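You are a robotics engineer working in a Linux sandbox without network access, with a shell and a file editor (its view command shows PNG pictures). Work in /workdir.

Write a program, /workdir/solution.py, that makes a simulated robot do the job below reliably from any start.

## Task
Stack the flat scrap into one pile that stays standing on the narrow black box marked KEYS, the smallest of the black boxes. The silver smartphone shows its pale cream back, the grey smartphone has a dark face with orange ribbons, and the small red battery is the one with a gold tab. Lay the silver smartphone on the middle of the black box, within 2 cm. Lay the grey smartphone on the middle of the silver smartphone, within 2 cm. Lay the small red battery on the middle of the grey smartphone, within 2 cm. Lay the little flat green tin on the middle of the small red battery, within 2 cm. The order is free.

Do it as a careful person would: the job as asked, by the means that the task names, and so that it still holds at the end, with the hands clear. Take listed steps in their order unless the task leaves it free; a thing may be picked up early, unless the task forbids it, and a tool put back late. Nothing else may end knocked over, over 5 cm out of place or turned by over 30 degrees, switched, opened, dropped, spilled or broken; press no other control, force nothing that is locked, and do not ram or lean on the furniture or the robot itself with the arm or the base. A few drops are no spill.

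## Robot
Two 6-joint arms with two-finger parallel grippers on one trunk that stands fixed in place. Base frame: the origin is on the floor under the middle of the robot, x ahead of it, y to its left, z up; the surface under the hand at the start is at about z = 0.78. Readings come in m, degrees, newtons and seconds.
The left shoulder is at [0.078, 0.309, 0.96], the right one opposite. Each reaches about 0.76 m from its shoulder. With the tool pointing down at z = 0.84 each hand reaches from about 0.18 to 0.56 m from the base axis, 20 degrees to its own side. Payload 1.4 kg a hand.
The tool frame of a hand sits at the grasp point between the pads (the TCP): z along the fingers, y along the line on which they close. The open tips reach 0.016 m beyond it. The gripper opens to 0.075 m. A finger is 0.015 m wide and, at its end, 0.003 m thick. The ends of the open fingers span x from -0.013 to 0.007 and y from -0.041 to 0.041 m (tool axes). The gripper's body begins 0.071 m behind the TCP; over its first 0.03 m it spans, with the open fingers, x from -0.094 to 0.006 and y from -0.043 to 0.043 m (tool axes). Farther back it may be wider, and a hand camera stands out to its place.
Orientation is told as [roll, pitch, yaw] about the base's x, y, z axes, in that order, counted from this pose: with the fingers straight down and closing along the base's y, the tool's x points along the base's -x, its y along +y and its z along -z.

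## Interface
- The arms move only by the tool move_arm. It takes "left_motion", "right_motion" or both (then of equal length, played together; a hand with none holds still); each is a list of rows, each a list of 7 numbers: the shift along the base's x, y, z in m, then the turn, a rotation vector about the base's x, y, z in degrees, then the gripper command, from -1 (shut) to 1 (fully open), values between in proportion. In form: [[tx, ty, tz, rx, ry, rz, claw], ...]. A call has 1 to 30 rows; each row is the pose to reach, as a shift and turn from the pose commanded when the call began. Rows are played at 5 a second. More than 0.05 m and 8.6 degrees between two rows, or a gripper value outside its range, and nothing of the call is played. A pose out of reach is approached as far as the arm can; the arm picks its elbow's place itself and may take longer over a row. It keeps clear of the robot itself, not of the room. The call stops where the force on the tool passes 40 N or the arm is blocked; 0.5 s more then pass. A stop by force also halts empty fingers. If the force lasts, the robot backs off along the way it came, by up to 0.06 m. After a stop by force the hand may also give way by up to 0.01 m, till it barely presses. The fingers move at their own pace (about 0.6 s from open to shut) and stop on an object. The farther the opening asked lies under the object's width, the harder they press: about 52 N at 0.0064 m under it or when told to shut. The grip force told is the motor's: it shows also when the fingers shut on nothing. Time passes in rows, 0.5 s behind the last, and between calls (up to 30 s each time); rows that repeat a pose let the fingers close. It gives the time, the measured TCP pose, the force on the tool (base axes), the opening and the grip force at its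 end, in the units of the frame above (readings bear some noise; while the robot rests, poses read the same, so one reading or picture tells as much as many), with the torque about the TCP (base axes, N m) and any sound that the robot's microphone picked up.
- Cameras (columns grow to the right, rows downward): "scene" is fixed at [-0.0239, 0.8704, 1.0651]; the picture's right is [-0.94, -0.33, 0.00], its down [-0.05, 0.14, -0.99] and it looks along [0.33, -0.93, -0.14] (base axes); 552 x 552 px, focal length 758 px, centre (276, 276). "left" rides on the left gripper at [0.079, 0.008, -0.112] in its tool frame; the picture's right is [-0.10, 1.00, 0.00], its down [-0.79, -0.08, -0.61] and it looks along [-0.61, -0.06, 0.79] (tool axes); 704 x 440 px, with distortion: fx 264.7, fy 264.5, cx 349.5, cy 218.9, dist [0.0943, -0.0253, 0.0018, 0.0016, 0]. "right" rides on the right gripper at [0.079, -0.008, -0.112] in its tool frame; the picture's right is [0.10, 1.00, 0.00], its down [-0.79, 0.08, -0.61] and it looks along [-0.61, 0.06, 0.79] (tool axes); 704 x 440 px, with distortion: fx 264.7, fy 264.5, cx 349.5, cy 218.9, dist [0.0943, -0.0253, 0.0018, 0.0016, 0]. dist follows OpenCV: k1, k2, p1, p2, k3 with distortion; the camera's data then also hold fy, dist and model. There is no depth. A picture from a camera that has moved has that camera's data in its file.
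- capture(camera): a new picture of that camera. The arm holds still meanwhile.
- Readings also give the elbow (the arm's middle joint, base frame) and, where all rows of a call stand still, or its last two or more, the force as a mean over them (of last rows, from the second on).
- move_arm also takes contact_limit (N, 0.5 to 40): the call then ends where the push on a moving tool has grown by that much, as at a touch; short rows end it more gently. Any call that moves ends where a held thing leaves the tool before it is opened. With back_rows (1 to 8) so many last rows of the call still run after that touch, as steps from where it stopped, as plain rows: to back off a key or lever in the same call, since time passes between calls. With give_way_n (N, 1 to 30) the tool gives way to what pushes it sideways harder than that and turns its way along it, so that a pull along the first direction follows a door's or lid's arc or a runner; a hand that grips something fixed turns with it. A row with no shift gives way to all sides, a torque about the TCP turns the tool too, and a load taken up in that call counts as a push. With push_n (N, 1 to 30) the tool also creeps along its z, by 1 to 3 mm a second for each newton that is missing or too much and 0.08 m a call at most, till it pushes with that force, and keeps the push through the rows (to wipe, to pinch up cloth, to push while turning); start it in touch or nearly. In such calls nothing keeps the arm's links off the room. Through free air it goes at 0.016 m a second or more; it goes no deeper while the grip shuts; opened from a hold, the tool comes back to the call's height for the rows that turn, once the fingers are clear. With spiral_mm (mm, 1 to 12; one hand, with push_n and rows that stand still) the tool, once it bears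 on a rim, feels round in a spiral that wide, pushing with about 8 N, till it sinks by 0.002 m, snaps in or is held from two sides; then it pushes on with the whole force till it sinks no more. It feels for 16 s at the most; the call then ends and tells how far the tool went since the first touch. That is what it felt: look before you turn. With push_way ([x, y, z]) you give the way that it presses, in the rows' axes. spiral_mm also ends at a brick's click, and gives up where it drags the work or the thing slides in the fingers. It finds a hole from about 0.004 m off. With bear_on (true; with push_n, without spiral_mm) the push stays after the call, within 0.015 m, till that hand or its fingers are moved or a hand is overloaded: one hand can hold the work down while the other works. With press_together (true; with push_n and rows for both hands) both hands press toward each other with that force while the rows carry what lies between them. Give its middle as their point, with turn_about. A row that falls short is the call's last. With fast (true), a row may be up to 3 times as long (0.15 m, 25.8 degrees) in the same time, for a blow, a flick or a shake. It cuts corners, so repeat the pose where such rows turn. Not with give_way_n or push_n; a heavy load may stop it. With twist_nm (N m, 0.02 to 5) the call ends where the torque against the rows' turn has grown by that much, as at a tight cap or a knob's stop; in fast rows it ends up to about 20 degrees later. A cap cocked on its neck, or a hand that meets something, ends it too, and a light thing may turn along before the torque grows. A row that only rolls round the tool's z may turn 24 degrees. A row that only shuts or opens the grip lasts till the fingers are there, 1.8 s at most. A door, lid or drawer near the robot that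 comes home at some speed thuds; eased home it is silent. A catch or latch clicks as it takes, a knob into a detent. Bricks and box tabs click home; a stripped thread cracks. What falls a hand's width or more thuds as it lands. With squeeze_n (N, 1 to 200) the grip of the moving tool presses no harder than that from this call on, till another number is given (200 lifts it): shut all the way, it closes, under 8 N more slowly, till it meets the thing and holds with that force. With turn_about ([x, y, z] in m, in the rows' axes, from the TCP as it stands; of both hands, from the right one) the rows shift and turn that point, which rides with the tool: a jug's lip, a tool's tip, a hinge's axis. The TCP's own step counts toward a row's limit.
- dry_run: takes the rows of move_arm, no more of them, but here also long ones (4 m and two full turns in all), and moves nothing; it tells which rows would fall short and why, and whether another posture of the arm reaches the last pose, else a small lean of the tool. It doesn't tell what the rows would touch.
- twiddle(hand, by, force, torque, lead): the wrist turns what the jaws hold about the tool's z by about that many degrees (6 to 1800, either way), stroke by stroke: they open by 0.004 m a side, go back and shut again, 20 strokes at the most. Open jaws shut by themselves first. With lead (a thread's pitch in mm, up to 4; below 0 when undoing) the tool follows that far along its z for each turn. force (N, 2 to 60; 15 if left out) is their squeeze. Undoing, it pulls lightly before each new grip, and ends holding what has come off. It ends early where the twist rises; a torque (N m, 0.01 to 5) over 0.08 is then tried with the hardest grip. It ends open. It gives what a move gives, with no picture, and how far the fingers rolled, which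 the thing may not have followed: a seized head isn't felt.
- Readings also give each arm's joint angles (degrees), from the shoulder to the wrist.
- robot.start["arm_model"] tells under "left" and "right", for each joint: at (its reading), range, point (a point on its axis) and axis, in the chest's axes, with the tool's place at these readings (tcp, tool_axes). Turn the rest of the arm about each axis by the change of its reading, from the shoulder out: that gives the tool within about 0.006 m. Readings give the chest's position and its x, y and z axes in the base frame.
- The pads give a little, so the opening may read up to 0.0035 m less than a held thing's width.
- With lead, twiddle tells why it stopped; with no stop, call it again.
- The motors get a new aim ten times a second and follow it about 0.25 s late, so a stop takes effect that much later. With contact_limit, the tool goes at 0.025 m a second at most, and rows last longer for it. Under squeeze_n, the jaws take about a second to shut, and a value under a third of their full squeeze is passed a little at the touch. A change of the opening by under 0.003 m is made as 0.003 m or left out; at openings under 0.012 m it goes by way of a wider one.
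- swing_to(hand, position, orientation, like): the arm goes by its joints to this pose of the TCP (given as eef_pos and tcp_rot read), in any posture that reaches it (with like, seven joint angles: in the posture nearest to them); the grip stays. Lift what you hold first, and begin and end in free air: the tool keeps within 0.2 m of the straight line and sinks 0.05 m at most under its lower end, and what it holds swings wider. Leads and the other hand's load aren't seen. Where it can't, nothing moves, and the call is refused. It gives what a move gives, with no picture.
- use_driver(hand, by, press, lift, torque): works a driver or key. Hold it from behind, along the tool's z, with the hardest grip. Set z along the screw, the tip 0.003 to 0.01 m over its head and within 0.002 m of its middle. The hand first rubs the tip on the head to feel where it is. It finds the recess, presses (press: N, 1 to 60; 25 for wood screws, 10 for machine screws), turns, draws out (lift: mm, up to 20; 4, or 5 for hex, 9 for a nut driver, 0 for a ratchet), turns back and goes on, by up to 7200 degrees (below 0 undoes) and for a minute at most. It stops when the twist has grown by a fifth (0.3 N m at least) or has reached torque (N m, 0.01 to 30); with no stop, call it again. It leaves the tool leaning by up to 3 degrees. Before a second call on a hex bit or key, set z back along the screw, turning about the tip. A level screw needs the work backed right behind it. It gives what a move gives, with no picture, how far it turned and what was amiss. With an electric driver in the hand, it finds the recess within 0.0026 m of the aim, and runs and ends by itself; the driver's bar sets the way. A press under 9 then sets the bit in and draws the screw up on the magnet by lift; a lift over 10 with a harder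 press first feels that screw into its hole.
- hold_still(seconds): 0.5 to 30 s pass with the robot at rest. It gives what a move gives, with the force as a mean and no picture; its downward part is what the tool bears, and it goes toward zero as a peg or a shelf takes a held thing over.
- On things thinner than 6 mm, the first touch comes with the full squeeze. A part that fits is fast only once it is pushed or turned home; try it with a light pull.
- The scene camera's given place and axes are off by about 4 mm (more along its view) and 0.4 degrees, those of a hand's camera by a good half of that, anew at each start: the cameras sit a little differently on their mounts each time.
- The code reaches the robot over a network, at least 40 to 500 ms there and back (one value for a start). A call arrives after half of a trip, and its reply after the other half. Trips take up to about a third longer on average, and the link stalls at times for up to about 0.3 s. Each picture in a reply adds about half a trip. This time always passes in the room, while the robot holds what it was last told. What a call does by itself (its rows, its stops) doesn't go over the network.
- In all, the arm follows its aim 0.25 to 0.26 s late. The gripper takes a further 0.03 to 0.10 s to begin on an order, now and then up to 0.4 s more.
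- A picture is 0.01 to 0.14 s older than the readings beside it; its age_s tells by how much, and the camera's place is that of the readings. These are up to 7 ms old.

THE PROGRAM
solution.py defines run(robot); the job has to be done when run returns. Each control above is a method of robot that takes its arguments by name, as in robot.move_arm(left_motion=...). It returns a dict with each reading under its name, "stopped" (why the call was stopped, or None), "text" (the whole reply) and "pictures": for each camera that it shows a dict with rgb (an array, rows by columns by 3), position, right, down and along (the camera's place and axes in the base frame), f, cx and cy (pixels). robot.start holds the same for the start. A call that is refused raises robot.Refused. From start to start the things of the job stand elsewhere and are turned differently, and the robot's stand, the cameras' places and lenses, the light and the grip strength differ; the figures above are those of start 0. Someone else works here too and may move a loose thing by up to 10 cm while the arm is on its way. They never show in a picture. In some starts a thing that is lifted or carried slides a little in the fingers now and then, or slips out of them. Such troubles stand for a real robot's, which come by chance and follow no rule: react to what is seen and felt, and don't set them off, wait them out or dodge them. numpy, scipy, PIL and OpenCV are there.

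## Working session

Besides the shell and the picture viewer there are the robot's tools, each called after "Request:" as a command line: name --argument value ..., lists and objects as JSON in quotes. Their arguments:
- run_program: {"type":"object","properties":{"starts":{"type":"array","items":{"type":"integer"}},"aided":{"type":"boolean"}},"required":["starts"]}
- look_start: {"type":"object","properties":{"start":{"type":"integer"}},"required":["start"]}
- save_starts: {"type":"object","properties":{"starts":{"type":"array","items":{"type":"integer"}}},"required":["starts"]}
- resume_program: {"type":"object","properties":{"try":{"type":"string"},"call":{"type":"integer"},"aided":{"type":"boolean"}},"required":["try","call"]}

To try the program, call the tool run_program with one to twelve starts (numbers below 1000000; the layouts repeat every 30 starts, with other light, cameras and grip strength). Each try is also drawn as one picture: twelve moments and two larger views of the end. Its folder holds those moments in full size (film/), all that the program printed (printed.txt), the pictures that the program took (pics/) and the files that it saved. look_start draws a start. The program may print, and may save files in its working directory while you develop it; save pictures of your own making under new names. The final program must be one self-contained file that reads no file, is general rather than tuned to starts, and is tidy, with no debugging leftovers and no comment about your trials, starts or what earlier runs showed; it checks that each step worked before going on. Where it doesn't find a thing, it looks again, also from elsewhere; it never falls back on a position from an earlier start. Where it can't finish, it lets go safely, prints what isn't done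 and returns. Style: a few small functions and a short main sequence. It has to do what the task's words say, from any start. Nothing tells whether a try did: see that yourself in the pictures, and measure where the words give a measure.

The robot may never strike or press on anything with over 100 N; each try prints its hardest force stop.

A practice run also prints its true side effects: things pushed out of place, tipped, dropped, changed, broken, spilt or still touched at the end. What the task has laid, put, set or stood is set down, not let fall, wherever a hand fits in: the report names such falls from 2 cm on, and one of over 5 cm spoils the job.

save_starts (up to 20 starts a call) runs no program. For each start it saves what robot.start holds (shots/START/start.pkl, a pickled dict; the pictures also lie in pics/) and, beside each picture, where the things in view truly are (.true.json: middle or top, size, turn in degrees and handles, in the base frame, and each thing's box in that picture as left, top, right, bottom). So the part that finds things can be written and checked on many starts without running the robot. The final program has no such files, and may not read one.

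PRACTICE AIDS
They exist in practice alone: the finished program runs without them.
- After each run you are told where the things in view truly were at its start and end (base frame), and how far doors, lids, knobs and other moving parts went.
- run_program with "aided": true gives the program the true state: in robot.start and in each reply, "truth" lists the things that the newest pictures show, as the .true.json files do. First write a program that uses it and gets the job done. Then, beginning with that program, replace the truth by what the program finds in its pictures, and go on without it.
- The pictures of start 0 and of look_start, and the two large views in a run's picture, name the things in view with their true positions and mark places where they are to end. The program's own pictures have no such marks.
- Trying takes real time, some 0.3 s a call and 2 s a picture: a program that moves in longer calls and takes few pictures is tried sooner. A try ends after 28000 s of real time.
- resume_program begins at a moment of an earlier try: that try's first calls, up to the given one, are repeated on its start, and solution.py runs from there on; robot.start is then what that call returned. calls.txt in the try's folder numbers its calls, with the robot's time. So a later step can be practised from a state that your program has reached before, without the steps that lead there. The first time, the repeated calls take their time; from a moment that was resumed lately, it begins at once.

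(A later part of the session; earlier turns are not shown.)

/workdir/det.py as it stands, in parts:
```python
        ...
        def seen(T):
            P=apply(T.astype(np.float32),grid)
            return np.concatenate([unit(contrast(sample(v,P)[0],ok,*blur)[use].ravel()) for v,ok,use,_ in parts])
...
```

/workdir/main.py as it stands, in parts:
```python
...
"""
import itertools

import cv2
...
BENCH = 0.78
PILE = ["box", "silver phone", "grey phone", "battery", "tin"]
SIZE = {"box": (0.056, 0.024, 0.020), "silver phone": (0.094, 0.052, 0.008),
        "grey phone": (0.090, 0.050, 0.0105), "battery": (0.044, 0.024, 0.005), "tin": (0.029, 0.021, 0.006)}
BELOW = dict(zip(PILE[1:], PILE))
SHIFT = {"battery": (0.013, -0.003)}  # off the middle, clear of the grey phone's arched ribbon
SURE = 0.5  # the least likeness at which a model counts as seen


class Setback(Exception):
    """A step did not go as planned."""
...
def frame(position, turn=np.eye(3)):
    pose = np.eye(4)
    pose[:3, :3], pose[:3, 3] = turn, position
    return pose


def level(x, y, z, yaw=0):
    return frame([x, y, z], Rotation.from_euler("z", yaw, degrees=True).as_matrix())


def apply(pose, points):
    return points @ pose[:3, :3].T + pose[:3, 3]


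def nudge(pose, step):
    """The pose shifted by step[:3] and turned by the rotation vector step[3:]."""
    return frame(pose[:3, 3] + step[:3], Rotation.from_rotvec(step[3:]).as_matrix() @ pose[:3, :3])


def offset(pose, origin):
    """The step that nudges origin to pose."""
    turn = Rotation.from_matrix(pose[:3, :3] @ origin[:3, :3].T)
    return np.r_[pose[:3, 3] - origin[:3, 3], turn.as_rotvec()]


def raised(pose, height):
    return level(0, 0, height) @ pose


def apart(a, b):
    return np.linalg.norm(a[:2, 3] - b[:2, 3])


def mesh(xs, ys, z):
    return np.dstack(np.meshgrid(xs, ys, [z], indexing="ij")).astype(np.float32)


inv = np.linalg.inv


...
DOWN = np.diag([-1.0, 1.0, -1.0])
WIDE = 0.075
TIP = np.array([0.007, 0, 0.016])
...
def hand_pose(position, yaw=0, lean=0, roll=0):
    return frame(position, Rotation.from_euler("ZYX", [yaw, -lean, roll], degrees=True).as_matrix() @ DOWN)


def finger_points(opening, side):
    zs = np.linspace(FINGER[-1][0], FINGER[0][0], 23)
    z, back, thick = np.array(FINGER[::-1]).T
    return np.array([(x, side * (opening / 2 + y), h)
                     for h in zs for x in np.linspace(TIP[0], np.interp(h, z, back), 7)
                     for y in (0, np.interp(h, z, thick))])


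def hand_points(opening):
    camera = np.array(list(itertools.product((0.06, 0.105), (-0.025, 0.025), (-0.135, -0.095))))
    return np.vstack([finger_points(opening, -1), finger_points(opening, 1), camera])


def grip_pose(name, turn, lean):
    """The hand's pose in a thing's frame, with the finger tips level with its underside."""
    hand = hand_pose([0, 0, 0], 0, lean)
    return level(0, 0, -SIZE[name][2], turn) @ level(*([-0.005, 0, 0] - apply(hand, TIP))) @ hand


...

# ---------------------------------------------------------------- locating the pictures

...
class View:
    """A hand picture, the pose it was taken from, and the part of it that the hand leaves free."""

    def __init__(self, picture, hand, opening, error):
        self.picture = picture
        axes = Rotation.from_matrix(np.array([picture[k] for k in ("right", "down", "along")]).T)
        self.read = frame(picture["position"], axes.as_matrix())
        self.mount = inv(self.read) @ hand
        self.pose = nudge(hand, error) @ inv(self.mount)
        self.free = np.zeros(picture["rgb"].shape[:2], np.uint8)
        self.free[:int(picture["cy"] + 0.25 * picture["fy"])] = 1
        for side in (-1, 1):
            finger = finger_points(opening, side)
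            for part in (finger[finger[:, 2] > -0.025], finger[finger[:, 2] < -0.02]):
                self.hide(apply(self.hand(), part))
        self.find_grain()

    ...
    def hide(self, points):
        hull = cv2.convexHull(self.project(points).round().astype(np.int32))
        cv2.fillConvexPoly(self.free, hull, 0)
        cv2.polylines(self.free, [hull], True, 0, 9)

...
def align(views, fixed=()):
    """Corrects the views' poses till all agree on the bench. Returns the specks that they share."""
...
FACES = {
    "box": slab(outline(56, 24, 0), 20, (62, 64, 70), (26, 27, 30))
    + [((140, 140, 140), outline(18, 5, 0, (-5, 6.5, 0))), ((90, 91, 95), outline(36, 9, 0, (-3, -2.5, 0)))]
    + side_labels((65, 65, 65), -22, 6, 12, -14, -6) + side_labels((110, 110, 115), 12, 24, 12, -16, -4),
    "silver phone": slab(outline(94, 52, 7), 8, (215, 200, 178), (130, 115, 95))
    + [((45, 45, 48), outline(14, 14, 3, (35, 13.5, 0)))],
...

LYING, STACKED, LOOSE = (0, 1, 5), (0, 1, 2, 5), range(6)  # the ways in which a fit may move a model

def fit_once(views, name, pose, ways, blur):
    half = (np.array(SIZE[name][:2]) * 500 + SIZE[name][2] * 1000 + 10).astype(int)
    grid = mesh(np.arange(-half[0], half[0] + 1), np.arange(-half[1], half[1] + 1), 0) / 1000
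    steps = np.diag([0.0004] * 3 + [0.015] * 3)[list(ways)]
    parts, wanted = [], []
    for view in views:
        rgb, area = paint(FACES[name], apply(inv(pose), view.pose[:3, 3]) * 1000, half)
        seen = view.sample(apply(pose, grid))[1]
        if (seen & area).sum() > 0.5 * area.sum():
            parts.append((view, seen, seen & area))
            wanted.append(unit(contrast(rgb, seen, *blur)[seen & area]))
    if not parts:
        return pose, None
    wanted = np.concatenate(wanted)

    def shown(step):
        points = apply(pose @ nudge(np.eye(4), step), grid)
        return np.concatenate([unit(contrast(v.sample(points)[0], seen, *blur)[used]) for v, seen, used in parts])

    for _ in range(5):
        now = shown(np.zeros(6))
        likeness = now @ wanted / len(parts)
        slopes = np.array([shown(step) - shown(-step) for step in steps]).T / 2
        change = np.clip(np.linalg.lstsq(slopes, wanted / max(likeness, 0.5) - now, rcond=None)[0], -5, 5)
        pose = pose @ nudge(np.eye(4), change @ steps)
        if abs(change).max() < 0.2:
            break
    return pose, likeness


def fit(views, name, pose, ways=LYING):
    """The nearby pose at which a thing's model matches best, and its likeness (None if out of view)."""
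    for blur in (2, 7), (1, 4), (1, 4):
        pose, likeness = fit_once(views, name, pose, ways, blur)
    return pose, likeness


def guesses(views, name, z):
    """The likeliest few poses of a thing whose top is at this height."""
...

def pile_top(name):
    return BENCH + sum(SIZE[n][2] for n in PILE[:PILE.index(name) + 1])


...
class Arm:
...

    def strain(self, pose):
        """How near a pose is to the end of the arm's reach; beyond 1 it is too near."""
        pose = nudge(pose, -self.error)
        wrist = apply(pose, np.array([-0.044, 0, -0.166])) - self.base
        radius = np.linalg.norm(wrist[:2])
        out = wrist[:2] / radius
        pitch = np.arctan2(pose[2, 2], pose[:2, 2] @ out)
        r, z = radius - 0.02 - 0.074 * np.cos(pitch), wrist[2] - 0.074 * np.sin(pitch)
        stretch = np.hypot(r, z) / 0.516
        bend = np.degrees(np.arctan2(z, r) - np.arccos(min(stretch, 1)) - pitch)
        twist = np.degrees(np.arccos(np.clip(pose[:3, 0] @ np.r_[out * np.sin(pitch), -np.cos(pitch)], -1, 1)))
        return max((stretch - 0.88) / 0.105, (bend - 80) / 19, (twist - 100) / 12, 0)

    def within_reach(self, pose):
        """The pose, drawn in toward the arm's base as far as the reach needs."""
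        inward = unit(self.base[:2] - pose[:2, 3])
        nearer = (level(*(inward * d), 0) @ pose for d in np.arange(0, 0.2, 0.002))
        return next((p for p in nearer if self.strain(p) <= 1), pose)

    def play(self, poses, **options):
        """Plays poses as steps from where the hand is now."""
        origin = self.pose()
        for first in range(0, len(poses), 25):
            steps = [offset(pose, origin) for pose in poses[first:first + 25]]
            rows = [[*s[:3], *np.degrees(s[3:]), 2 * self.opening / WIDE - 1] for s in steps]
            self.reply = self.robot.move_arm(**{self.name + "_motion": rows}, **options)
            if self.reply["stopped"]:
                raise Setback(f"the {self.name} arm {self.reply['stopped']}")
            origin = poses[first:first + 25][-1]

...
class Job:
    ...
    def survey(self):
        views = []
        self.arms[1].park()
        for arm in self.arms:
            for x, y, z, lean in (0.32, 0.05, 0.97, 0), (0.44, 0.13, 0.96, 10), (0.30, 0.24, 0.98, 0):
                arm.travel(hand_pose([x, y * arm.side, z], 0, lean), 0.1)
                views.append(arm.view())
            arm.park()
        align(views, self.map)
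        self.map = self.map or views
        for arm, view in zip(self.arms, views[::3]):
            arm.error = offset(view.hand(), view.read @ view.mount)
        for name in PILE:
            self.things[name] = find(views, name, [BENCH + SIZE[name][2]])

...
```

```bash
cd /workdir && cp main.py main_v1.py && python - <<'EOF'
s=open('main.py').read()
def rep(a,b,n=1):
    global s
    assert s.count(a)>=1,a
    s=s.replace(a,b)
rep("import itertools\n","import functools\nimport itertools\nfrom collections import namedtuple\n")
rep("""SURE = 0.5  # the least likeness at which a model counts as seen
""","""LEEWAY = {"silver phone": 0.007, "grey phone": 0.008, "battery": 0.0175, "tin": 0.008}  # from the middle
SEEN, PLAIN = 0.5, 0.68  # likeness from which a model counts as seen, and as beyond doubt
""")
rep("""def mesh(xs, ys, z):""","""def differ(a, b):
    step = offset(a, b)
    return np.linalg.norm(step[:3]) > 0.008 or np.linalg.norm(step[3:]) > 0.15


def mesh(xs, ys, z):""")
rep("""def hand_points(opening):""","""@functools.cache
def hand_points(opening):""")
i=s.index("def grip_pose(");j=s.index("# ---------------------------------------------------------------- locating")
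s=s[:i]+'''def tip_height(hand):
    return apply(hand, TIP)[2] - BENCH


'''+s[j:]
rep('''    def __init__(self, picture, hand, opening, error):''','''    def __init__(self, picture, arm):''')
rep('''        self.mount = inv(self.read) @ hand
        self.pose = nudge(hand, error) @ inv(self.mount)
''','''        self.mount = inv(self.read) @ arm.read_pose() @ frame(arm.mount_error)
        self.pose = arm.pose() @ inv(self.mount)
''')
rep("finger = finger_points(opening, side)","finger = finger_points(arm.gap(), side)")
rep('''LYING, STACKED, LOOSE = (0, 1, 5), (0, 1, 2, 5), range(6)  # the ways in which a fit may move a model''',
    '''LYING, PINCHED, LOOSE = (0, 1, 5), (0, 2, 4), range(6)  # the ways in which a fit may move a model''')
rep("        return pose, None\n","        return 0, pose\n")
rep("""            break
    return pose, likeness
""","""            break
    return likeness, pose
""")
rep('''    """The nearby pose at which a thing's model matches best, and its likeness (None if out of view)."""
    for blur in (2, 7), (1, 4), (1, 4):
        pose, likeness = fit_once(views, name, pose, ways, blur)
    return pose, likeness''','''    """How well a thing's model matches near this pose at best, and where."""
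    for blur in (2, 7), (1, 4), (1, 4):
        likeness, pose = fit_once(views, name, pose, ways, blur)
    return likeness, pose''')
i=s.index("def pile_top(")
s=s[:i]+'''def locate(views, name, last, heights):
    """A thing's pose, near its last one or else anywhere at these heights; None if it isn't seen."""
    likeness, pose = (0, None) if last is None else fit(views, name, last)
    if likeness < PLAIN:
        fits = [fit(views, name, guess) for z in heights for guess in guesses(views, name, z)]
        likeness, pose = max([(likeness + 0.03, pose), *fits], key=first_item)
    if likeness < PLAIN and pose is not None and len(views) > 1:
        likeness, pose = max((likeness + 0.08, pose), fit(views, name, pose, LOOSE), key=first_item)
    return pose if likeness > SEEN + 0.08 * (len(views) > 1) else None


# ---------------------------------------------------------------- the arms

class Arm:
    """One arm, commanded in true poses: it keeps the error of its readings as last seen."""

    def __init__(self, robot, name, side):
        self.robot, self.name, self.side = robot, name, side
        self.base = np.array([0.06, 0.3 * side, 0.96])
        self.reply = robot.start
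        self.error, self.mount_error = np.zeros(6), np.zeros(3)
        self.opening = WIDE

    def read_pose(self):
        roll, pitch, yaw = self.reply[self.name + "_tcp_rot"]
        return hand_pose(self.reply[self.name + "_eef_pos"], yaw, -pitch, roll)

    def pose(self):
        return nudge(self.read_pose(), self.error)

    def gap(self):
        return self.reply[self.name + "_opening"]

    def view(self):
        return View(self.robot.capture(camera=self.name)["pictures"][self.name], self)

    def correct(self, shift):
        """Takes note that the fingers lie this far from where the hand's camera puts them."""
        self.mount_error += shift @ self.pose()[:3, :3]
        self.error[:3] += shift

'''+s[s.index("    def strain(self, pose):"):s.index("    def play(self")]+'''    def play(self, poses):
        """Plays poses as steps from where the hand is now."""
        origin = self.pose()
        for first in range(0, len(poses), 25):
            part = poses[first:first + 25]
            steps = [offset(pose, origin) for pose in part]
            rows = [[*s[:3], *np.degrees(s[3:]), 2 * self.opening / WIDE - 1] for s in steps]
            try:
                self.reply = self.robot.move_arm(**{self.name + "_motion": rows})
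            except self.robot.Refused as refusal:
                raise Setback(f"a move was refused: {refusal}")
            if self.reply["stopped"]:
                raise Setback(f"the {self.name} arm stopped: {self.reply['stopped']}")
            origin = part[-1]

    def move(self, goal, pace):
        """Moves along a straight line, which is bent inward where it leaves the reach."""
        ends = [np.r_[p[:3, 3], Rotation.from_matrix(p[:3, :3] @ DOWN).as_euler("ZYX", degrees=True) * [1, -1, 1]]
                for p in (self.pose(), goal)]
        way = ends[1] - ends[0]
        count = int(max(np.linalg.norm(way[:3]) / pace, np.abs(way[3:]).sum() / 7)) + 1
        line = [self.within_reach(hand_pose(p[:3], *p[3:])) for p in np.linspace(*ends, count + 1)[1:]]
        self.play(line + line[-1:])

    def settle(self, goal):
        """Moves to a pose and takes up what the soft joints leave over."""
        goal = self.within_reach(goal)
        for _ in range(4):
            self.move(goal, 0.012)
            rest = offset(goal, self.pose())
            if np.linalg.norm(rest[:3]) < 0.0015 and np.linalg.norm(rest[3:]) < 0.012:
                break

    def travel(self, goal, height, opening=None):
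        """Goes up and over the goal, with the finger tips at least this high above the bench."""
        def aloft(pose):
            return raised(pose, max(0, height - tip_height(pose)))

        start = aloft(self.pose())
        for _ in range(3):
            if start[2, 3] - self.pose()[2, 3] > 0.005:
                self.move(start, 0.015)
        self.opening = opening or self.opening
        if goal is not None:
            self.move(aloft(goal), 0.03)

    def lower(self, goal, depth):
        """Sinks to this pose and up to depth beyond. Tells whether it came to bear on something."""
        for height in 0.009, 0.006, 0.004:
            self.move(raised(goal, height), 0.004)
        stalls = 0
        while (height := self.pose()[2, 3] - goal[2, 3]) > -depth:
            if stalls >= np.clip(2 + height / 0.001, 2, 5):
                self.play([raised(self.pose(), 0.002 * stalls)] * 2)
                return True
            self.play([raised(self.pose(), -0.002)] * 2)
            stalls = stalls + 1 if self.pose()[2, 3] - goal[2, 3] > height - 0.0006 else 0
        return False

    def lift(self, height):
        """Rises in steps so short that the joints' friction can't draw the hand sideways."""
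        start = self.pose()
        for _ in range(20):
            risen = self.pose()[2, 3] - start[2, 3]
            if risen >= height:
                break
            self.play([raised(start, risen + np.clip(height, 0.0012, 0.004))] * 2)

    def set_opening(self, opening):
        self.opening = opening
        self.play([self.pose()] * 6)

    def park(self):
        rest = hand_pose([0.28, 0.42 * self.side, 0.98])
        if apart(self.pose(), rest) > 0.05:
            self.travel(rest, 0.1)


# ---------------------------------------------------------------- planning

Grip = namedtuple("Grip", "name arm pose width opening cost")  # pose: the hand's, in the thing's frame


def grips(name, arms):
    """The ways to pinch a thing at its middle, with the finger tips level with its underside."""
    length, width, depth = SIZE[name]
    turns = range(0, 360, 90 if length < 0.06 else 180)
    for arm, turn, lean, play in itertools.product(arms, turns, (0, 10, 20, 30), (0.022, 0.012)):
        hand = hand_pose([0, 0, 0], 0, lean)
        pose = level(0, 0, -depth, turn) @ frame([-0.005, 0, 0] - apply(hand, TIP)) @ hand
        across = length if turn % 180 else width
        yield Grip(name, arm, pose, across, across + play, lean / 10 + turn % 180 / 90 + (play < 0.02))


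def blocks(things, but):
    """The other things as upright blocks: pose of the top, and half length and width."""
    for name, pose in things.items():
        if name != but:
            yield pose, np.array(SIZE[name][:2]) / 2
            if name == "grey phone":
                yield pose @ level(-0.0145, 0.011, 0.014, -18), np.array([0.004, 0.015])


def clearance(things, name, points):
    """How far points in a thing's frame keep from whatever stands higher than its underside."""
    pose = things[name]
    gaps = [np.linalg.norm(np.maximum(np.c_[abs(p[:, :2]) - half, p[:, 2]], 0), axis=1).min()
            for top, half in blocks(things, name) if top[2, 3] > pose[2, 3] - SIZE[name][2] + 0.003
            for p in [apply(inv(top) @ pose, points)]]
    return min(gaps, default=1)


def grip_cost(things, grip):
    """How awkward a grip is where its thing lies: infinite if the hand doesn't reach or fit."""
    strain = grip.arm.strain(raised(things[grip.name] @ grip.pose, 0.015))
    if strain > 1:
        return np.inf
    room = clearance(things, grip.name, apply(grip.pose, hand_points(grip.opening)))
    return np.inf if room < 0.002 else grip.cost / 2 + 3 * strain ** 2 + 500 * max(0.008 - room, 0)


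def piled(things):
    """The names of the things that lie on the pile as they should, from the box up."""
    names = [name for name in PILE[:1] if name in things]
    for name, below in BELOW.items():
        if name not in things or below not in names:
            break
        x, y, z = (inv(things[below]) @ things[name])[:3, 3]
        if np.hypot(x, y) < LEEWAY[name] and abs(z - SIZE[name][2]) < 0.004 and things[name][2, 2] > 0.99:
            names.append(name)
    return names


def pile_goal(things, name, turn):
    return things[BELOW[name]] @ level(*SHIFT.get(name, (0, 0)), SIZE[name][2], turn)


def hems_in(things, name, arms):
    """Whether a pile that goes on from this thing would leave no room to take one of the later things."""
    for later in PILE[PILE.index(name) + 1:]:
        if later in things and apart(things[later], things[name]) < 0.13:
            if all(grip_cost(things, grip) == np.inf for grip in grips(later, arms)):
                return True
        things = things | {later: pile_goal(things, later, 0)}
    return False


def pile_goals(things, name, arms):
    """The poses that a thing can have on the pile, each with a cost that favours lying in line."""
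    length, width, depth = SIZE[name]
    underside = mesh(np.linspace(-length, length, 13) / 2, np.linspace(-width, width, 9) / 2, -depth).reshape(-1, 3)
    for turn in range(0, 360, 15):
        after = things | {name: pile_goal(things, name, turn)}
        if clearance(after, name, underside) > 0.002 and not hems_in(after, name, arms):
            yield 2 * abs(np.sin(np.radians(turn))), after[name]


def free_spots(things, name, front):
    """Poses on the open bench, clear of the other things and the pile, each with a cost that favours the middle."""
    def radius(n):
        return np.hypot(*SIZE["silver phone" if n == "box" else n][:2]) / 2

    spots = [level(front + x, y, BENCH + SIZE[name][2])
             for x in np.arange(0.015 + radius(name), 0.27 - radius(name), 0.02) for y in np.arange(-0.3, 0.25, 0.02)]
    spots = [spot for spot in spots
             if all(apart(spot, pose) > radius(name) + radius(n) + 0.01 for n, pose in things.items() if n != name)]
    spots = sorted(((10 * apart(spot, level(0.3, 0, 0)), spot) for spot in spots), key=first_item)
    return [(cost, spot @ level(0, 0, 0, turn)) for cost, spot in spots[:40:2] for turn in range(0, 360, 45)]


def cheapest(options):
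    """The option of least finite cost, or None."""
    return min((option for option in options if option[0] < np.inf), key=first_item, default=None)


def deliveries(things, ways, goals):
    """For each of the grips that can lay its thing at one of the goals: the cost, the grip and that goal."""
    goals = list(goals)
    best = (cheapest((cost + grip_cost(things | {grip.name: goal}, grip), grip, goal) for cost, goal in goals)
            for grip in ways)
    return [option for option in best if option]


def best_move(things, options):
    return cheapest((cost + grip_cost(things, grip), grip, goal) for cost, grip, goal in options)


def plan(things, name, arms, front, shunned):
    """The grip and goal of the next move: a thing to the pile, else to a spot on the way, else a neighbour aside."""
    def ways(n):
        return [grip._replace(cost=grip.cost + 3 * shunned.count((n, grip.arm, grip.pose.tobytes())))
                for grip in grips(n, arms)]

    def takeable(n):
        return [grip for grip in ways(n) if grip_cost(things, grip) < np.inf]

    def crowding(n):
        return min(apart(things[n], things[name]), apart(things[n], things["box"]))

    onward = deliveries(things, ways(name), pile_goals(things, name, arms))
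    move = best_move(things, onward)
    if not move and onward:
        spots = [(cost + then[0], spot) for cost, spot in free_spots(things, name, front)
                 if (then := best_move(things | {name: spot}, onward))]
        move = best_move(things, deliveries(things, takeable(name), spots))
    for other in sorted((n for n in PILE[PILE.index(name) + 1:] if n in things), key=crowding):
        if not move and crowding(other) < 0.13:
            move = best_move(things, deliveries(things, takeable(other), free_spots(things, other, front)))
    if not move:
        raise Setback(f"no way to move the {name}")
    return move[1:]


# ---------------------------------------------------------------- the job

class Job:
    def __init__(self, robot):
        self.arms = [Arm(robot, "right", -1), Arm(robot, "left", 1)]
        self.map, self.front = [], None
        self.things, self.shunned = {}, []
        self.held = None

    def look(self, arm):
        view = arm.view()
        if len(align([view], self.map)):
            arm.error = offset(view.hand(), arm.read_pose())
        return view

    def survey(self, shift):
        """Looks over the bench with both hands' cameras, from places moved by shift, and finds the things."""
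        views, readings = [], []
        for arm in self.arms:
            arm.park()
        for arm in self.arms:
            for x, y, z, lean in (0.32, 0.05, 0.97, 0), (0.44, 0.13, 0.96, 10), (0.30, 0.24, 0.98, 0):
                arm.travel(hand_pose([x + shift[0], (y + shift[1]) * arm.side, z], 0, lean), 0.1, WIDE)
                views.append(arm.view())
                readings.append(arm.read_pose())
            arm.park()
        specks = align(views, self.map)
        if len(specks) < 200:
            raise Setback("the bench isn't seen")
        if not self.map:
            self.map, self.front = views, np.percentile(specks[:, 0], 0.3)
        for arm, view, reading in zip(self.arms, views[::3], readings[::3]):
            arm.error = offset(view.hand(), reading)
        self.things = self.find_all(views)

    def find_all(self, views):
        found = {}
        for count, name in reversed(list(enumerate(PILE, 1))):
            last = self.things.get(name)
            if last is not None and any(apart(p, last) < 0.04 and p[2, 3] > last[2, 3] + 0.003 for p in found.values()):
                likeness, pose = fit(views, name, last)
                found[name] = pose if likeness > 0.6 else last
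                continue
            heights = {BENCH + SIZE[name][2], BENCH + sum(SIZE[n][2] for n in PILE[:count])}
            if (pose := locate(views, name, last, heights)) is not None:
                found[name] = pose
        return found

    def confirm(self, view, name):
        """Sees whether a thing is still in its place, and notes where it is now."""
        last = self.things[name]
        pose = locate([view], name, last, [last[2, 3]])
        if pose is not None:
            self.things[name] = pose
        return pose is not None and not differ(pose, last)

    def pick(self, grip):
        name, arm = grip.name, grip.arm
        arm.travel(self.things[name] @ grip.pose, 0.075, grip.opening)
        for height in 0.035, 0.015, None:
            if not self.confirm(self.look(arm), name):
                raise Setback(f"the {name} has moved")
            if height:
                arm.settle(raised(self.things[name] @ grip.pose, height))
        self.straddle(arm, self.things[name] @ grip.pose)
        arm.set_opening(0)
        likeness, pose = fit([self.look(arm)], name, self.things[name])
        if likeness < SEEN or abs(arm.gap() - grip.width + 0.001) > 0.004:
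            arm.set_opening(grip.opening)
            raise Setback(f"the fingers missed the {name}")
        across = arm.pose()[:3, 1]
        arm.correct(across * (across @ (pose - arm.pose())[:3, 3]))
        self.held = grip._replace(pose=inv(pose) @ arm.pose())
        arm.lift(0.008)

    def straddle(self, arm, goal):
        """Lowers the open fingers beside a thing, till their tips are just clear of what it lies on."""
        if tip_height(goal) > 0.003:
            arm.lower(raised(goal, 0.0025), 0)
        elif not arm.lower(goal, 0.01):
            raise Setback("the fingers don't feel the bench")
        elif tip_height(arm.pose()) < 0.008:
            arm.correct(np.array([0, 0, -tip_height(arm.pose())]))
            arm.lift(0.0008)
        if arm.pose()[2, 3] > goal[2, 3] + 0.006:
            raise Setback("something is in the fingers' way")

    def watch_hold(self):
        """Takes a picture, notes how the held thing has slid in the fingers, and masks it in that picture."""
        name, arm = self.held.name, self.held.arm
        view = self.look(arm)
        ways = PINCHED if SIZE[name][0] > 0.06 else LYING
        likeness, pose = fit([view], name, view.hand() @ inv(self.held.pose), ways)
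        if likeness < SEEN:
            raise Setback(f"the {name} has slid in the fingers")
        self.held = self.held._replace(pose=inv(pose) @ view.hand())
        view.hide(apply(pose, np.vstack([face for _, face in FACES[name]]) / 1000))
        return view

    def carry(self, hand):
        tops = [top[2, 3] for top, _ in blocks(self.things, self.held.name)]
        self.held.arm.travel(hand, max(tops, default=BENCH) - BENCH + 0.02)

    def aim(self):
        """The held thing's goal on the pile, after a fresh look at the pile from beside it."""
        name, arm, support = self.held.name, self.held.arm, BELOW[self.held.name]
        for side in 0, 1, 0, 1:
            options = deliveries(self.things, [self.held], pile_goals(self.things, name, self.arms))
            if not options:
                break
            hand, last = options[0][2] @ self.held.pose, self.things[support]
            asides = [frame(hand[:3, 3] + np.r_[way[:2], 0], hand[:3, :3])
                      for y in (-0.06, 0.06) for way in [hand[:3, :3] @ [-0.03, y, 0]]]
            self.carry(sorted(asides, key=lambda p: apart(p, frame(arm.base)))[side])
            if self.confirm(self.watch_hold(), support):
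                return self.things[support] @ inv(last) @ options[0][2]
        raise Setback(f"the {support} isn't where the {name} can be laid on it")

    def place(self, goal):
        arm = self.held.arm
        self.carry(goal @ self.held.pose)
        for height in 0.02, 0.013:
            arm.settle(raised(goal @ self.held.pose, height))
            self.watch_hold()
        hand = goal @ self.held.pose
        if not arm.lower(hand, 0.005) or arm.pose()[2, 3] > hand[2, 3] + 0.007:
            raise Setback(f"the {self.held.name} doesn't come to rest at the right height")
        name = self.let_go()
        if not self.confirm(self.look(arm), name):
            raise Setback(f"the {name} has not stayed where it was laid")
        
    def let_go(self):
        grip, self.held = self.held, None
        self.things[grip.name] = grip.arm.pose() @ inv(grip.pose)
        grip.arm.set_opening(grip.opening)
        grip.arm.lift(0.008)
        grip.arm.travel(None, tip_height(grip.arm.pose()) + 0.03)
        return grip.name
'''
open('main.py','w').write(s)
EOF
```

```text
(no output)
```

```bash
cd /workdir && python - <<'EOF'
s=open('main.py').read()
def rep(a,b):
    global s
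    assert s.count(a)>=1,a
    s=s.replace(a,b)
def between(a,b,new):
    global s
    i=s.index(a); j=s.index(b,i) if b else len(s)
    s=s[:i]+new+s[j:]
rep("import functools\nimport itertools\nfrom collections import namedtuple\n","import contextlib\nimport functools\nimport itertools\nfrom dataclasses import dataclass, replace\nfrom operator import itemgetter\n")
rep("inv = np.linalg.inv\n","inv, first_item = np.linalg.inv, itemgetter(0)\n")
between("def locate(","# ---------------------------------------------------------------- the arms",'''def better(old, new, margin):
    return new if new[0] > old[0] + margin else old


def locate(views, name, last, heights):
    """A thing's pose, near its last one or else anywhere at these heights; None if it isn't seen."""
    best = (0, None) if last is None else fit(views, name, last)
    if best[0] < PLAIN:
        fits = (fit(views, name, guess) for z in heights for guess in guesses(views, name, z))
        best = better(best, max(fits, key=first_item), 0.03)
    if 0.3 < best[0] < PLAIN and len(views) > 1:
        best = better(best, fit(views, name, best[1], LOOSE), 0.1)
    return best[1] if best[0] > SEEN else None


''')
rep('''                raise Setback(f"the {self.name} arm stopped: {self.reply['stopped']}")
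''','''                raise Setback(f"the {self.name} arm stopped: {self.reply['stopped']}")
            if self.opening == 0 and self.gap() < 0.01:
                raise Setback(f"the {self.name} hand is empty")
''')
between("    def lower(self","    def lift(self",'''    def lower(self, goal, depth):
        """Sinks to this pose and up to depth beyond. If it comes to bear on something, it eases off and says so."""
        push = 0
        while (height := self.pose()[2, 3] - goal[2, 3]) > -depth:
            if push >= np.clip(0.004 + 2 * height, 0.004, 0.02):
                self.play([raised(self.pose(), push)] * 2)
                return True
            step = np.clip(height / 2.5, 0.002, 0.006)
            self.play([raised(goal, height - step) if height > 0.004 else raised(self.pose(), -step)] * 2)
            push = push + step if self.pose()[2, 3] - goal[2, 3] > height - 0.3 * step else 0
        return False

''')
between("Grip = namedtuple","def blocks(",'''@dataclass
class Grip:
    name: str
    arm: Arm
    pose: np.ndarray  # of the hand, in the thing's frame
    width: float
    opening: float
    cost: float


def grips(name, arms):
    """The ways to pinch a thing at its middle, with the finger tips level with its underside."""
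    length, width, depth = SIZE[name]
    turns = range(0, 360, 90 if length < 0.06 else 180)
    for arm, turn, lean, play in itertools.product(arms, turns, (0, 10, 20, 30), (0.022, 0.012)):
        hand = hand_pose([0, 0, 0], 0, lean)
        pose = level(0, 0, -depth, turn) @ frame([-0.005, 0, 0] - apply(hand, TIP)) @ hand
        across = length if turn % 180 else width
        yield Grip(name, arm, pose, across, across + play, lean / 20 + turn % 180 / 180 + 1.5 * (play < 0.02))


''')
rep("grip.cost / 2 +","grip.cost +")
rep("def hems_in(things, name, arms):","def hems_in(things, name, ways):")
rep("for grip in grips(later, arms)):","for grip in ways[later]):")
rep("def pile_goals(things, name, arms):","def pile_goals(things, name, ways):")
rep("hems_in(after, name, arms)","hems_in(after, name, ways)")
between("def plan(","    def crowding",'''def plan(things, name, ways, front):
    """The grip and goal of the next move: a thing to the pile, else to a spot on the way, else a neighbour aside."""
    def takeable(n):
        return [grip for grip in ways[n] if grip_cost(things, grip) < np.inf]

''')
rep("deliveries(things, ways(name), pile_goals(things, name, arms))","deliveries(things, ways[name], pile_goals(things, name, ways))")
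rep("""        self.things, self.shunned = {}, []
        self.held = None
""","""        self.ways = {name: list(grips(name, self.arms)) for name in PILE[1:]}
        self.things, self.held = {}, None
""")
rep("""        for arm in self.arms:
            arm.park()
        for arm in self.arms:
            for x""","""        self.arms[1].park()
        for arm in self.arms:
            for x""")
rep("""        arm.set_opening(0)
        likeness""","""        self.held = grip
        arm.set_opening(0)
        likeness""")
rep("""            arm.set_opening(grip.opening)
            raise Setback(f"the fingers missed""","""            self.let_go()
            raise Setback(f"the fingers missed""")
rep("grip._replace(pose=","replace(grip, pose=")
rep("self.held._replace(pose=","replace(self.held, pose=")
rep("pile_goals(self.things, name, self.arms)","pile_goals(self.things, name, self.ways)")
between("    def place(self, goal):",None,'''    def place(self, goal):
        name, arm = self.held.name, self.held.arm
        self.carry(goal @ self.held.pose)
        for height in 0.02, 0.013:
            arm.settle(raised(goal @ self.held.pose, height))
            self.watch_hold()
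        hand = goal @ self.held.pose
        if not arm.lower(hand, 0.005) or arm.pose()[2, 3] > hand[2, 3] + 0.007:
            raise Setback(f"the {name} doesn't come to rest at the right height")
        self.things[name] = goal
        self.let_go()
        if not self.confirm(self.look(arm), name):
            raise Setback(f"the {name} has not stayed where it was laid")

    def let_go(self):
        arm = self.held.arm
        arm.set_opening(self.held.opening)
        self.held = None
        arm.lift(0.008)
        arm.travel(None, tip_height(arm.pose()) + 0.03)

    def put_down(self):
        """Lays whatever is still in a hand on a free spot of the bench, or else where it came from."""
        if not self.held:
            return
        name, arm = self.held.name, self.held.arm
        arm.reply = arm.robot.hold_still(seconds=1)
        if arm.gap() < 0.01:
            self.held, arm.opening = None, 0.004
            return
        spots = deliveries(self.things, [self.held], free_spots(self.things, name, self.front))
        goal = spots[0][2] if spots else self.things[name]
        self.carry(goal @ self.held.pose)
        self.look(arm)
        arm.lower(goal @ self.held.pose, 0.03)
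        self.things[name] = goal
        self.let_go()

    def missing(self):
        return PILE[len(piled(self.things)):]

    def build(self):
        """Moves things till the pile is whole."""
        for _ in range(10):
            if not self.missing():
                return
            name = self.missing()[0]
            if name not in self.things:
                raise Setback(f"the {name} isn't seen")
            grip, goal = plan(self.things, name, self.ways, self.front)
            grip.cost += 0.5  # so that a grip which keeps failing gives way to others
            for arm in self.arms:
                if arm is not grip.arm:
                    arm.park()
            self.pick(grip)
            self.place(self.aim() if goal[2, 3] > BENCH + SIZE["box"][2] else goal)


def run(robot):
    job = Job(robot)
    for shift in [(0, 0), (0, 0), (-0.03, 0.04), (0.02, -0.04)] * 4:
        try:
            job.put_down()
            job.survey(shift)
            if not job.missing():
                print("The pile stands.")
                return
            job.build()
        except Setback as setback:
            print(f"Setback: {setback}.")
    for step in job.put_down, job.put_down, *(arm.park for arm in job.arms):
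        with contextlib.suppress(Setback):
            step()
    print("Not done: the pile is unchecked or lacks these things:", *job.missing(), sep="\\n  ")
''')
open('main.py','w').write(s)
EOF
cat > tail.py <<'EOF'


# ======== development logging ========
import pickle as _pk, time as _tm, sys as _sys, builtins as _bi
np.set_printoptions(precision=1, suppress=True, linewidth=200)
_U = np.array([1e3] * 3 + [57.3] * 3)
_S = {'n': 0, 'views': [], 'truth': {}}
_F = open('log.txt', 'w')
def _log(*a): _bi.print(*a, file=_F, flush=True)
def print(*a, **k): _bi.print(f"#{_S['n']}", *[str(x)[:110] for x in a], **k); _log('!!!', *a)
def _p6(T):
    return np.r_[T[:3, 3] * 1e3, Rotation.from_matrix(T[:3, :3]).as_euler('ZYX', degrees=True)]
def _who(k=2):
    f = _sys._getframe(k); o = []
    while f and len(o) < 3:
        if not f.f_code.co_name.startswith(('_', '<')): o.append(f.f_code.co_name)
        f = f.f_back
    return '<'.join(o)
_play = Arm.play
def _lplay(self, poses, **o):
    b = self.pose()
    try: _play(self, poses, **o)
    finally:
        _S['n'] += 1; r = self.reply
        _log(f"  #{_S['n']} t{r['clock']} {self.name[0]} {_who()} n{len(poses)} ask{offset(poses[-1], b)[:3]*1e3} got{offset(self.pose(), b)[:3]*1e3} rot{offset(self.pose(), poses[-1])[3:]*57.3} z{tip_height(self.pose())*1e3:.1f} F{r[self.name+'_wrist_force']} o{r[self.name+'_opening']} g{r[self.name+'_gripper_force']}", *[f'{k}:{v}' for k, v in r.items() if 'sound' in k or 'heard' in k], *([r['text'][:400]] if r['stopped'] else []))
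Arm.play = _lplay
_view = Arm.view
def _lview(self):
    v = _view(self); _S['n'] += 1; v.n = _S['n']; v.arm = self.name; v.free0 = v.free.copy(); v.gap = self.gap(); _S['views'].append(v); return v
Arm.view = _lview
_corr = Arm.correct
def _lcorr(self, shift):
    _corr(self, shift); _log('CORRECT', self.name, shift * 1e3, '->', self.mount_error * 1e3)
Arm.correct = _lcorr
_align = align
def align(views, fixed=()):
    b = [v.hand() for v in views]; out = _align(views, fixed)
    if len(views) == 1: _log(f"LOOK #{views[0].n} specks {len(out)} change{offset(views[0].hand(), b[0])*_U} err{offset(views[0].hand(), views[0].read @ views[0].mount)*_U} tipz {tip_height(views[0].hand())*1e3:.1f}")
    else: _log('SURVEY', len(out), 'front', np.percentile(out[:, 0], 0.3).round(3))
    return out
_fit = fit
def fit(views, name, pose, ways=LYING):
    s, T = _fit(views, name, pose, ways)
    if _sys._getframe(1).f_code.co_name != '<genexpr>':
        _log(f"  FIT {_who()} {name} s={s:.2f} own{offset(inv(pose) @ T, np.eye(4))*_U} at{_p6(T)}")
        views[0].__dict__.setdefault('fits', []).append((name, pose, T, s, _who()))
    elif s > 0.4: _log(f"    guess {name} s={s:.2f} at{_p6(T)}")
    return s, T
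_fa = Job.find_all
def _lfa(self, views):
    f = _fa(self, views)
    for n in PILE: _log('FOUND', n, _p6(f[n]) if n in f else None)
    return f
Job.find_all = _lfa
_plan = plan
def plan(things, name, *a):
    t = _tm.process_time(); g, goal = _plan(things, name, *a)
    _log('PLAN', g.name, g.arm.name, Rotation.from_matrix(g.pose[:3, :3] @ DOWN).as_euler('ZYX', degrees=True), 'open', round(g.opening, 3), 'strain', round(g.arm.strain(things[g.name] @ g.pose), 2), round(g.arm.strain(goal @ g.pose), 2), 'to', _p6(goal), 'cpu', round(_tm.process_time() - t, 1))
    if goal[2, 3] < 0.8: print('via bench:', g.name)
    return g, goal
_run = run
def run(robot):
    try: _run(robot)
    finally:
        _log('CPU', _tm.process_time(), 'calls', _S['n'], 'pictures', len(_S['views']))
        _pk.dump([{**{k: x for k, x in v.__dict__.items() if k not in ('picture', 'free', 'free0', 'marks', 'rays')}, 'picture': {**v.picture, 'rgb': cv2.imencode('.png', v.picture['rgb'])[1]}, 'free': cv2.imencode('.png', v.free0)[1]} for v in _S['views']], open('views.pkl', 'wb'))
EOF
cat > plantest.py <<'EOF'
import sys,time,pickle,numpy as np, main as M, kin
from multiprocessing import Pool
class R: pass
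NAMES={'box':'box','silver phone':'silver','grey phone':'grey','battery':'battery','tin':'tin'}
def one(s):
    r=R(); r.start={}
    job=M.Job(r); th=kin.things(s%30)
    things={n:M.level(*th[k]['centre'][:2],M.BENCH+M.SIZE[n][2],th[k]['yaw']) for n,k in NAMES.items()}
    front=things['grey phone'][0,3]-0.085
    rng=np.random.default_rng(s)
    if s>=30:
        for a in job.arms: a.error=np.r_[rng.normal(0,0.005,3),rng.normal(0,0.04,3)]
    out=[]; t=time.time()
    for _ in range(10):
        k=len(M.piled(things))
        if k==5: break
        try: g,goal=M.plan(things,M.PILE[k],job.ways,front)
        except M.Setback as e: out.append('FAIL '+str(e)); break
        e=M.Rotation.from_matrix(g.pose[:3,:3]@M.DOWN).as_euler('ZYX',degrees=True).round().astype(int)
        rel=np.degrees(M.offset(goal,things[M.BELOW[g.name]])[5])
        out.append(f"{g.name[:3]} {g.arm.name[0]} {e[0]},{-e[1]}{' narrow' if g.opening-g.width<0.02 else ''} c{M.grip_cost(things,g):.1f} "+(f"t{rel:.0f}" if goal[2,3]>0.8 else f"SPOT{goal[:2,3].round(2)}"))
        things[g.name]=goal
    return f"{s}: "+' | '.join(out)+f" {time.time()-t:.0f}s"
if __name__=='__main__':
    with Pool(2) as p:
        for l in p.map(one,range(int(sys.argv[1]),int(sys.argv[2]))): print(l)
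EOF
export OMP_NUM_THREADS=1 OPENBLAS_NUM_THREADS=1; python plantest.py 0 30
```

```text
0: sil l 0,0 c0.0 t0 | gre r 180,0 c0.0 t0 | bat r 180,10 c0.5 t-15 | tin r 0,0 c0.0 t180 0s
1: sil l 0,20 c1.0 t180 | gre r 180,0 c0.0 t-45 | bat l 90,30 c2.0 t-135 | tin r -90,0 c1.5 t-165 0s
2: sil l 0,20 c1.0 t0 | gre r 180,0 c0.0 t0 | bat l 90,30 c2.0 t-135 | tin r 90,10 c1.0 t180 0s
3: sil r 180,0 c0.2 t-15 | gre r 0,0 narrow c4.1 t180 | bat r 180,10 c0.5 t165 | tin r 0,0 c0.0 t180 0s
4: sil l 180,0 c0.0 t0 | gre r 180,0 c0.0 t180 | bat r 180,10 c1.4 t-15 | tin r 180,0 c0.2 t0 0s
5: sil l 0,30 c1.5 t0 | gre r 180,0 c0.0 t-15 | bat r 180,20 c2.0 t165 | tin r 180,0 c0.0 t180 0s
6: sil l 0,0 c0.0 t-165 | gre r 180,30 c2.3 t0 | bat r 180,20 c1.4 t-15 | tin r 0,10 c1.0 t180 0s
7: sil l 0,0 c0.0 t-15 | gre r 180,0 c0.0 t180 | bat r 180,20 c1.9 t-15 | tin r 90,30 c3.6 t60 0s
8: sil l 180,0 c1.4 t0 | gre r 180,0 c0.0 t0 | bat l 0,30 c1.9 t165 | tin r 180,0 c0.0 t180 0s
9: sil l 0,0 c0.0 t0 | gre r 180,10 c0.5 t180 | bat l 0,0 c0.6 t-15 | tin r 0,10 c0.5 t180 0s
10: sil l 0,20 c1.7 t180 | gre r 180,0 c0.0 t0 | bat l 0,0 c0.0 t150 | tin r 180,10 c0.5 t180 0s
11: sil l 0,0 c0.0 t0 | gre r 180,10 c0.5 t0 | bat l 0,20 c1.4 t-15 | tin r 180,10 c1.3 t0 0s
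12: sil r 180,30 c1.6 t0 | gre r 0,0 c0.0 t180 | bat r 180,30 c3.0 t165 | tin r 180,10 c1.0 t0 0s
13: sil l 180,0 c2.9 t0 | gre r 180,0 c0.0 t0 | bat l 0,10 c1.1 t165 | tin l 0,30 c2.3 t0 1s
14: sil l 0,0 c0.0 t0 | gre r 180,0 c0.0 t0 | bat l 0,20 c1.2 t-15 | tin r 0,0 c0.0 t180 0s
15: sil l 0,0 c0.0 t0 | gre r 180,0 c0.0 t180 | bat l 0,0 c0.5 t-15 | tin r 0,0 c0.0 t180 0s
16: sil l 0,0 c0.0 t0 | gre r 180,10 c0.5 t180 | bat l 90,10 c1.1 t45 | tin l 0,30 c1.5 t135 0s
17: sil l 0,10 c0.5 t0 | gre r 180,0 c0.0 t180 | bat l 0,10 c0.5 t165 | tin r 0,20 c1.4 t0 0s
18: sil l 0,20 c1.1 t180 | gre r 180,0 c0.0 t180 | bat l 0,20 c2.3 t165 | tin r 180,10 c0.6 t180 0s
19: sil l 0,0 narrow c3.7 t0 | gre r 180,0 c0.0 t180 | bat l 0,0 c0.0 t150 | tin r 0,0 c0.0 t0 0s
20: sil r 180,10 c1.3 t0 | gre r 180,0 c0.0 t0 | bat r 180,0 c0.5 t-30 | tin r 180,0 c0.0 t0 0s
21: sil l 0,0 c0.0 t0 | gre r 180,0 c0.0 t180 | bat l 0,0 c0.0 t-15 | tin r 0,0 c0.0 t180 0s
22: sil l 0,0 c0.0 t180 | gre r 180,0 c0.0 t0 | bat r 180,0 c0.3 t-30 | tin r 180,0 c0.6 t0 0s
23: sil l 180,0 c0.0 t0 | gre r 180,10 c0.5 t180 | bat l 0,0 c1.2 t-15 | tin l -90,0 c0.5 t75 1s
24: sil l 0,0 c0.0 t0 | gre r 180,0 c0.0 t0 | bat l 0,0 c0.0 t-15 | tin r 0,0 c0.0 t180 0s
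25: sil l 0,10 c0.5 t180 | gre r 180,10 c0.5 t0 | bat l 0,20 c1.0 t-15 | tin l 0,20 c1.8 t0 0s
26: sil l 0,0 c0.0 t0 | gre r 180,30 narrow c6.0 t0 | bat l 0,0 c0.0 t-15 | tin r 180,10 c0.5 t0 0s
27: gre r 0,0 c1.5 SPOT[0.35 0.02] | sil l 0,20 c1.0 t180 | gre r 180,0 c0.0 t0 | bat r 180,10 c0.7 t-15 | tin r 0,0 c0.0 t180 1s
28: sil l 180,0 c0.0 t180 | gre r 180,10 c0.5 t180 | bat l 0,10 c0.5 t165 | tin r 0,10 c0.5 t0 0s
29: sil l 0,10 c0.5 t180 | gre r 180,0 c0.0 t180 | bat l 0,10 c0.5 t165 | tin r 0,0 c0.4 t180 0s
```

```bash
cd /workdir && cat main.py tail.py > solution.py
```

```text
(no output)
```

Request:
run_program --starts '[1,3,27]'

```text
start 1: the program ran to its end; ended at 415 s after 349 calls; force stops 0; side effects: none; picture: runs/009_start1/film.png
truly, at the start (base frame, m): old smartphone middle [0.48, 0.202, 0.784], turned -90.0 degrees; spares box middle [0.462, -0.022, 0.79], turned -178.0 degrees; old smartphone middle [0.42, -0.17, 0.783], turned -90.0 degrees; small scrap battery middle [0.587, 0.125, 0.782], turned -90.0 degrees; solder wick tin middle [0.544, -0.195, 0.783], turned -166.0 degrees; phone display middle [0.42, -0.168, 0.795], turned -93.0 degrees; iron cord middle [0.652, -0.302, 0.786]
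truly, at the end (base frame, m): old smartphone middle [0.468, -0.023, 0.804], turned 1.0 degrees; spares box middle [0.463, -0.023, 0.79], turned -178.0 degrees; old smartphone middle [0.465, -0.024, 0.811], turned -177.0 degrees; small scrap battery middle [0.454, -0.022, 0.82], turned -147.0 degrees; solder wick tin middle [0.454, -0.021, 0.826], turned -160.0 degrees; iron cord middle [0.652, -0.302, 0.786]; soldering iron middle [0.665, -0.574, 0.811], turned 0.0 degrees
truly, parts that move: station heat knob turns from -120 (shut) to 120 (open) degrees: -120 at the start, -120 to -120 on the way, -120 at the end; station power switch turns from -10 (shut) to 10 (open) degrees: -10 at the start, -10 to -10 on the way, -10 at the end
#109 Setback: the grey phone has slid in the fingers.
#348 The pile stands.

start 3: the program ran to its end; ended at 909 s after 462 calls; force stops 0; side effects: none; picture: runs/009_start3/film.png
truly, at the start (base frame, m): old smartphone middle [0.347, 0.037, 0.784], turned -90.0 degrees; spares box middle [0.26, -0.185, 0.79], turned -89.0 degrees; old smartphone middle [0.32, -0.22, 0.783], turned -90.0 degrees; small scrap battery middle [0.412, 0.007, 0.782], turned -90.0 degrees; solder wick tin middle [0.413, -0.068, 0.783], turned 0.0 degrees; phone display middle [0.32, -0.218, 0.795], turned -93.0 degrees; iron cord middle [0.552, -0.352, 0.786]; USB cable plug middle [0.618, 0.178, 0.898], turned -92.0 degrees; USB cable middle [0.62, 0.182, 1.118]; station heat knob middle [0.649, -0.336, 0.807], turned to -120.0 degrees (shut -120.0, open 120.0); SIM adapter middle [0.632, -0.327, 0.781], turned 4.0 degrees; USB cable middle [0.639, 0.188, 1.101]; USB cable plug middle [0.639, 0.18, 0.863], turned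 -100.0 degrees; plastic card middle [0.665, -0.294, 0.78], turned -178.0 degrees; station power switch middle [0.685, -0.32, 0.813], turned to -10.0 degrees (shut -10.0, open 10.0); USB cable middle [0.662, 0.184, 1.096]
truly, at the end (base frame, m): old smartphone middle [0.262, -0.187, 0.804], turned -104.0 degrees; spares box middle [0.26, -0.185, 0.79], turned -89.0 degrees; old smartphone middle [0.26, -0.187, 0.811], turned -102.0 degrees; small scrap battery middle [0.238, -0.215, 0.82], turned -136.0 degrees; solder wick tin middle [0.413, -0.068, 0.783], turned 0.0 degrees; phone display middle [0.247, -0.2, 0.823], turned -105.0 degrees; iron cord middle [0.552, -0.352, 0.786]; soldering iron middle [0.565, -0.624, 0.811], turned 0.0 degrees; card reader middle [0.601, 0.268, 0.784], turned -178.0 degrees; iron rest middle [0.565, -0.615, 0.8], turned -90.0 degrees; station heat knob middle [0.649, -0.336, 0.807], turned to -120.0 degrees (shut -120.0, open 120.0); SIM adapter middle [0.632, -0.327, 0.781], turned 4.0 degrees; USB cable plug middle [0.618, 0.178, 0.898], turned -92.0 degrees; USB cable middle [0.62, 0.182, 1.118]; USB cable middle [0.639, 0.188, 1.101]; USB cable plug middle [0.639, 0.18, 0.863], turned -100.0 degrees
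truly, parts that move: station heat knob turns from -120 (shut) to 120 (open) degrees: -120 at the start, -120 to -120 on the way, -120 at the end; station power switch turns from -10 (shut) to 10 (open) degrees: -10 at the start, -10 to -10 on the way, -10 at the end
#70 Setback: no way to move the grey phone.
#202 Setback: the battery has not stayed where it was laid.
#279 Setback: the battery has not stayed where it was laid.
#294 Setback: the box isn't seen.
#308 Setback: the box isn't seen.
#322 Setback: the box isn't seen.
#336 Setback: the box isn't seen.
#350 Setback: the box isn't seen.
#364 Setback: the box isn't seen.
#378 Setback: the box isn't seen.
#392 Setback: the box isn't seen.
#406 Setback: the box isn't seen.
#420 Setback: the box isn't seen.
#434 Setback: the box isn't seen.
#448 Setback: the box isn't seen.
#462 Setback: the box isn't seen.
#462
  Not done: the pile is unchecked or lacks these things:
  box
  silver phone
  grey phone
  battery
  tin

start 27: the program ran to its end; ended at 521 s after 362 calls; force stops 0; side effects: none; picture: runs/009_start27/film.png
truly, at the start (base frame, m): old smartphone middle [0.493, 0.093, 0.784], turned -90.0 degrees; spares box middle [0.312, -0.157, 0.79], turned 81.0 degrees; old smartphone middle [0.37, -0.17, 0.783], turned -90.0 degrees; small scrap battery middle [0.435, -0.007, 0.782], turned -90.0 degrees; solder wick tin middle [0.413, -0.06, 0.783], turned 4.0 degrees; phone display middle [0.37, -0.168, 0.795], turned -93.0 degrees; iron cord middle [0.602, -0.302, 0.786]; masking tape roll middle [0.668, 0.349, 0.928], turned 0.0 degrees; SIM adapter middle [0.682, -0.277, 0.781], turned 4.0 degrees; station heat knob middle [0.699, -0.286, 0.807], turned to -120.0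 degrees (shut -120.0, open 120.0); card reader middle [0.651, 0.318, 0.784], turned -178.0 degrees; plastic card middle [0.715, -0.244, 0.78], turned -178.0 degrees; sticker film middle [0.728, -0.197, 0.781], turned -166.0 degrees; station power switch middle [0.735, -0.27, 0.813], turned to -10.0 degrees (shut -10.0, open 10.0); USB cable plug middle [0.668, 0.228, 0.898], turned -92.0 degrees; SIM adapter middle [0.746, -0.154, 0.78], turned -147.0 degrees
truly, at the end (base frame, m): old smartphone middle [0.315, -0.158, 0.804], turned -98.0 degrees; spares box middle [0.312, -0.159, 0.79], turned 81.0 degrees; old smartphone middle [0.317, -0.156, 0.811], turned 85.0 degrees; small scrap battery middle [0.313, -0.143, 0.82], turned -112.0 degrees; solder wick tin middle [0.314, -0.143, 0.826], turned 64.0 degrees; phone display middle [0.308, -0.156, 0.823], turned 83.0 degrees; iron cord middle [0.602, -0.302, 0.786]; iron rest middle [0.615, -0.565, 0.8], turned -90.0 degrees; card reader middle [0.651, 0.318, 0.784], turned -178.0 degrees
truly, parts that move: station heat knob turns from -120 (shut) to 120 (open) degrees: -120 at the start, -120 to -120 on the way, -120 at the end; station power switch turns from -10 (shut) to 10 (open) degrees: -10 at the start, -10 to -10 on the way, -10 at the end
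#14 via bench: grey phone
#66 Setback: the grey phone doesn't come to rest at the right height.
#361 The pile stands.
```

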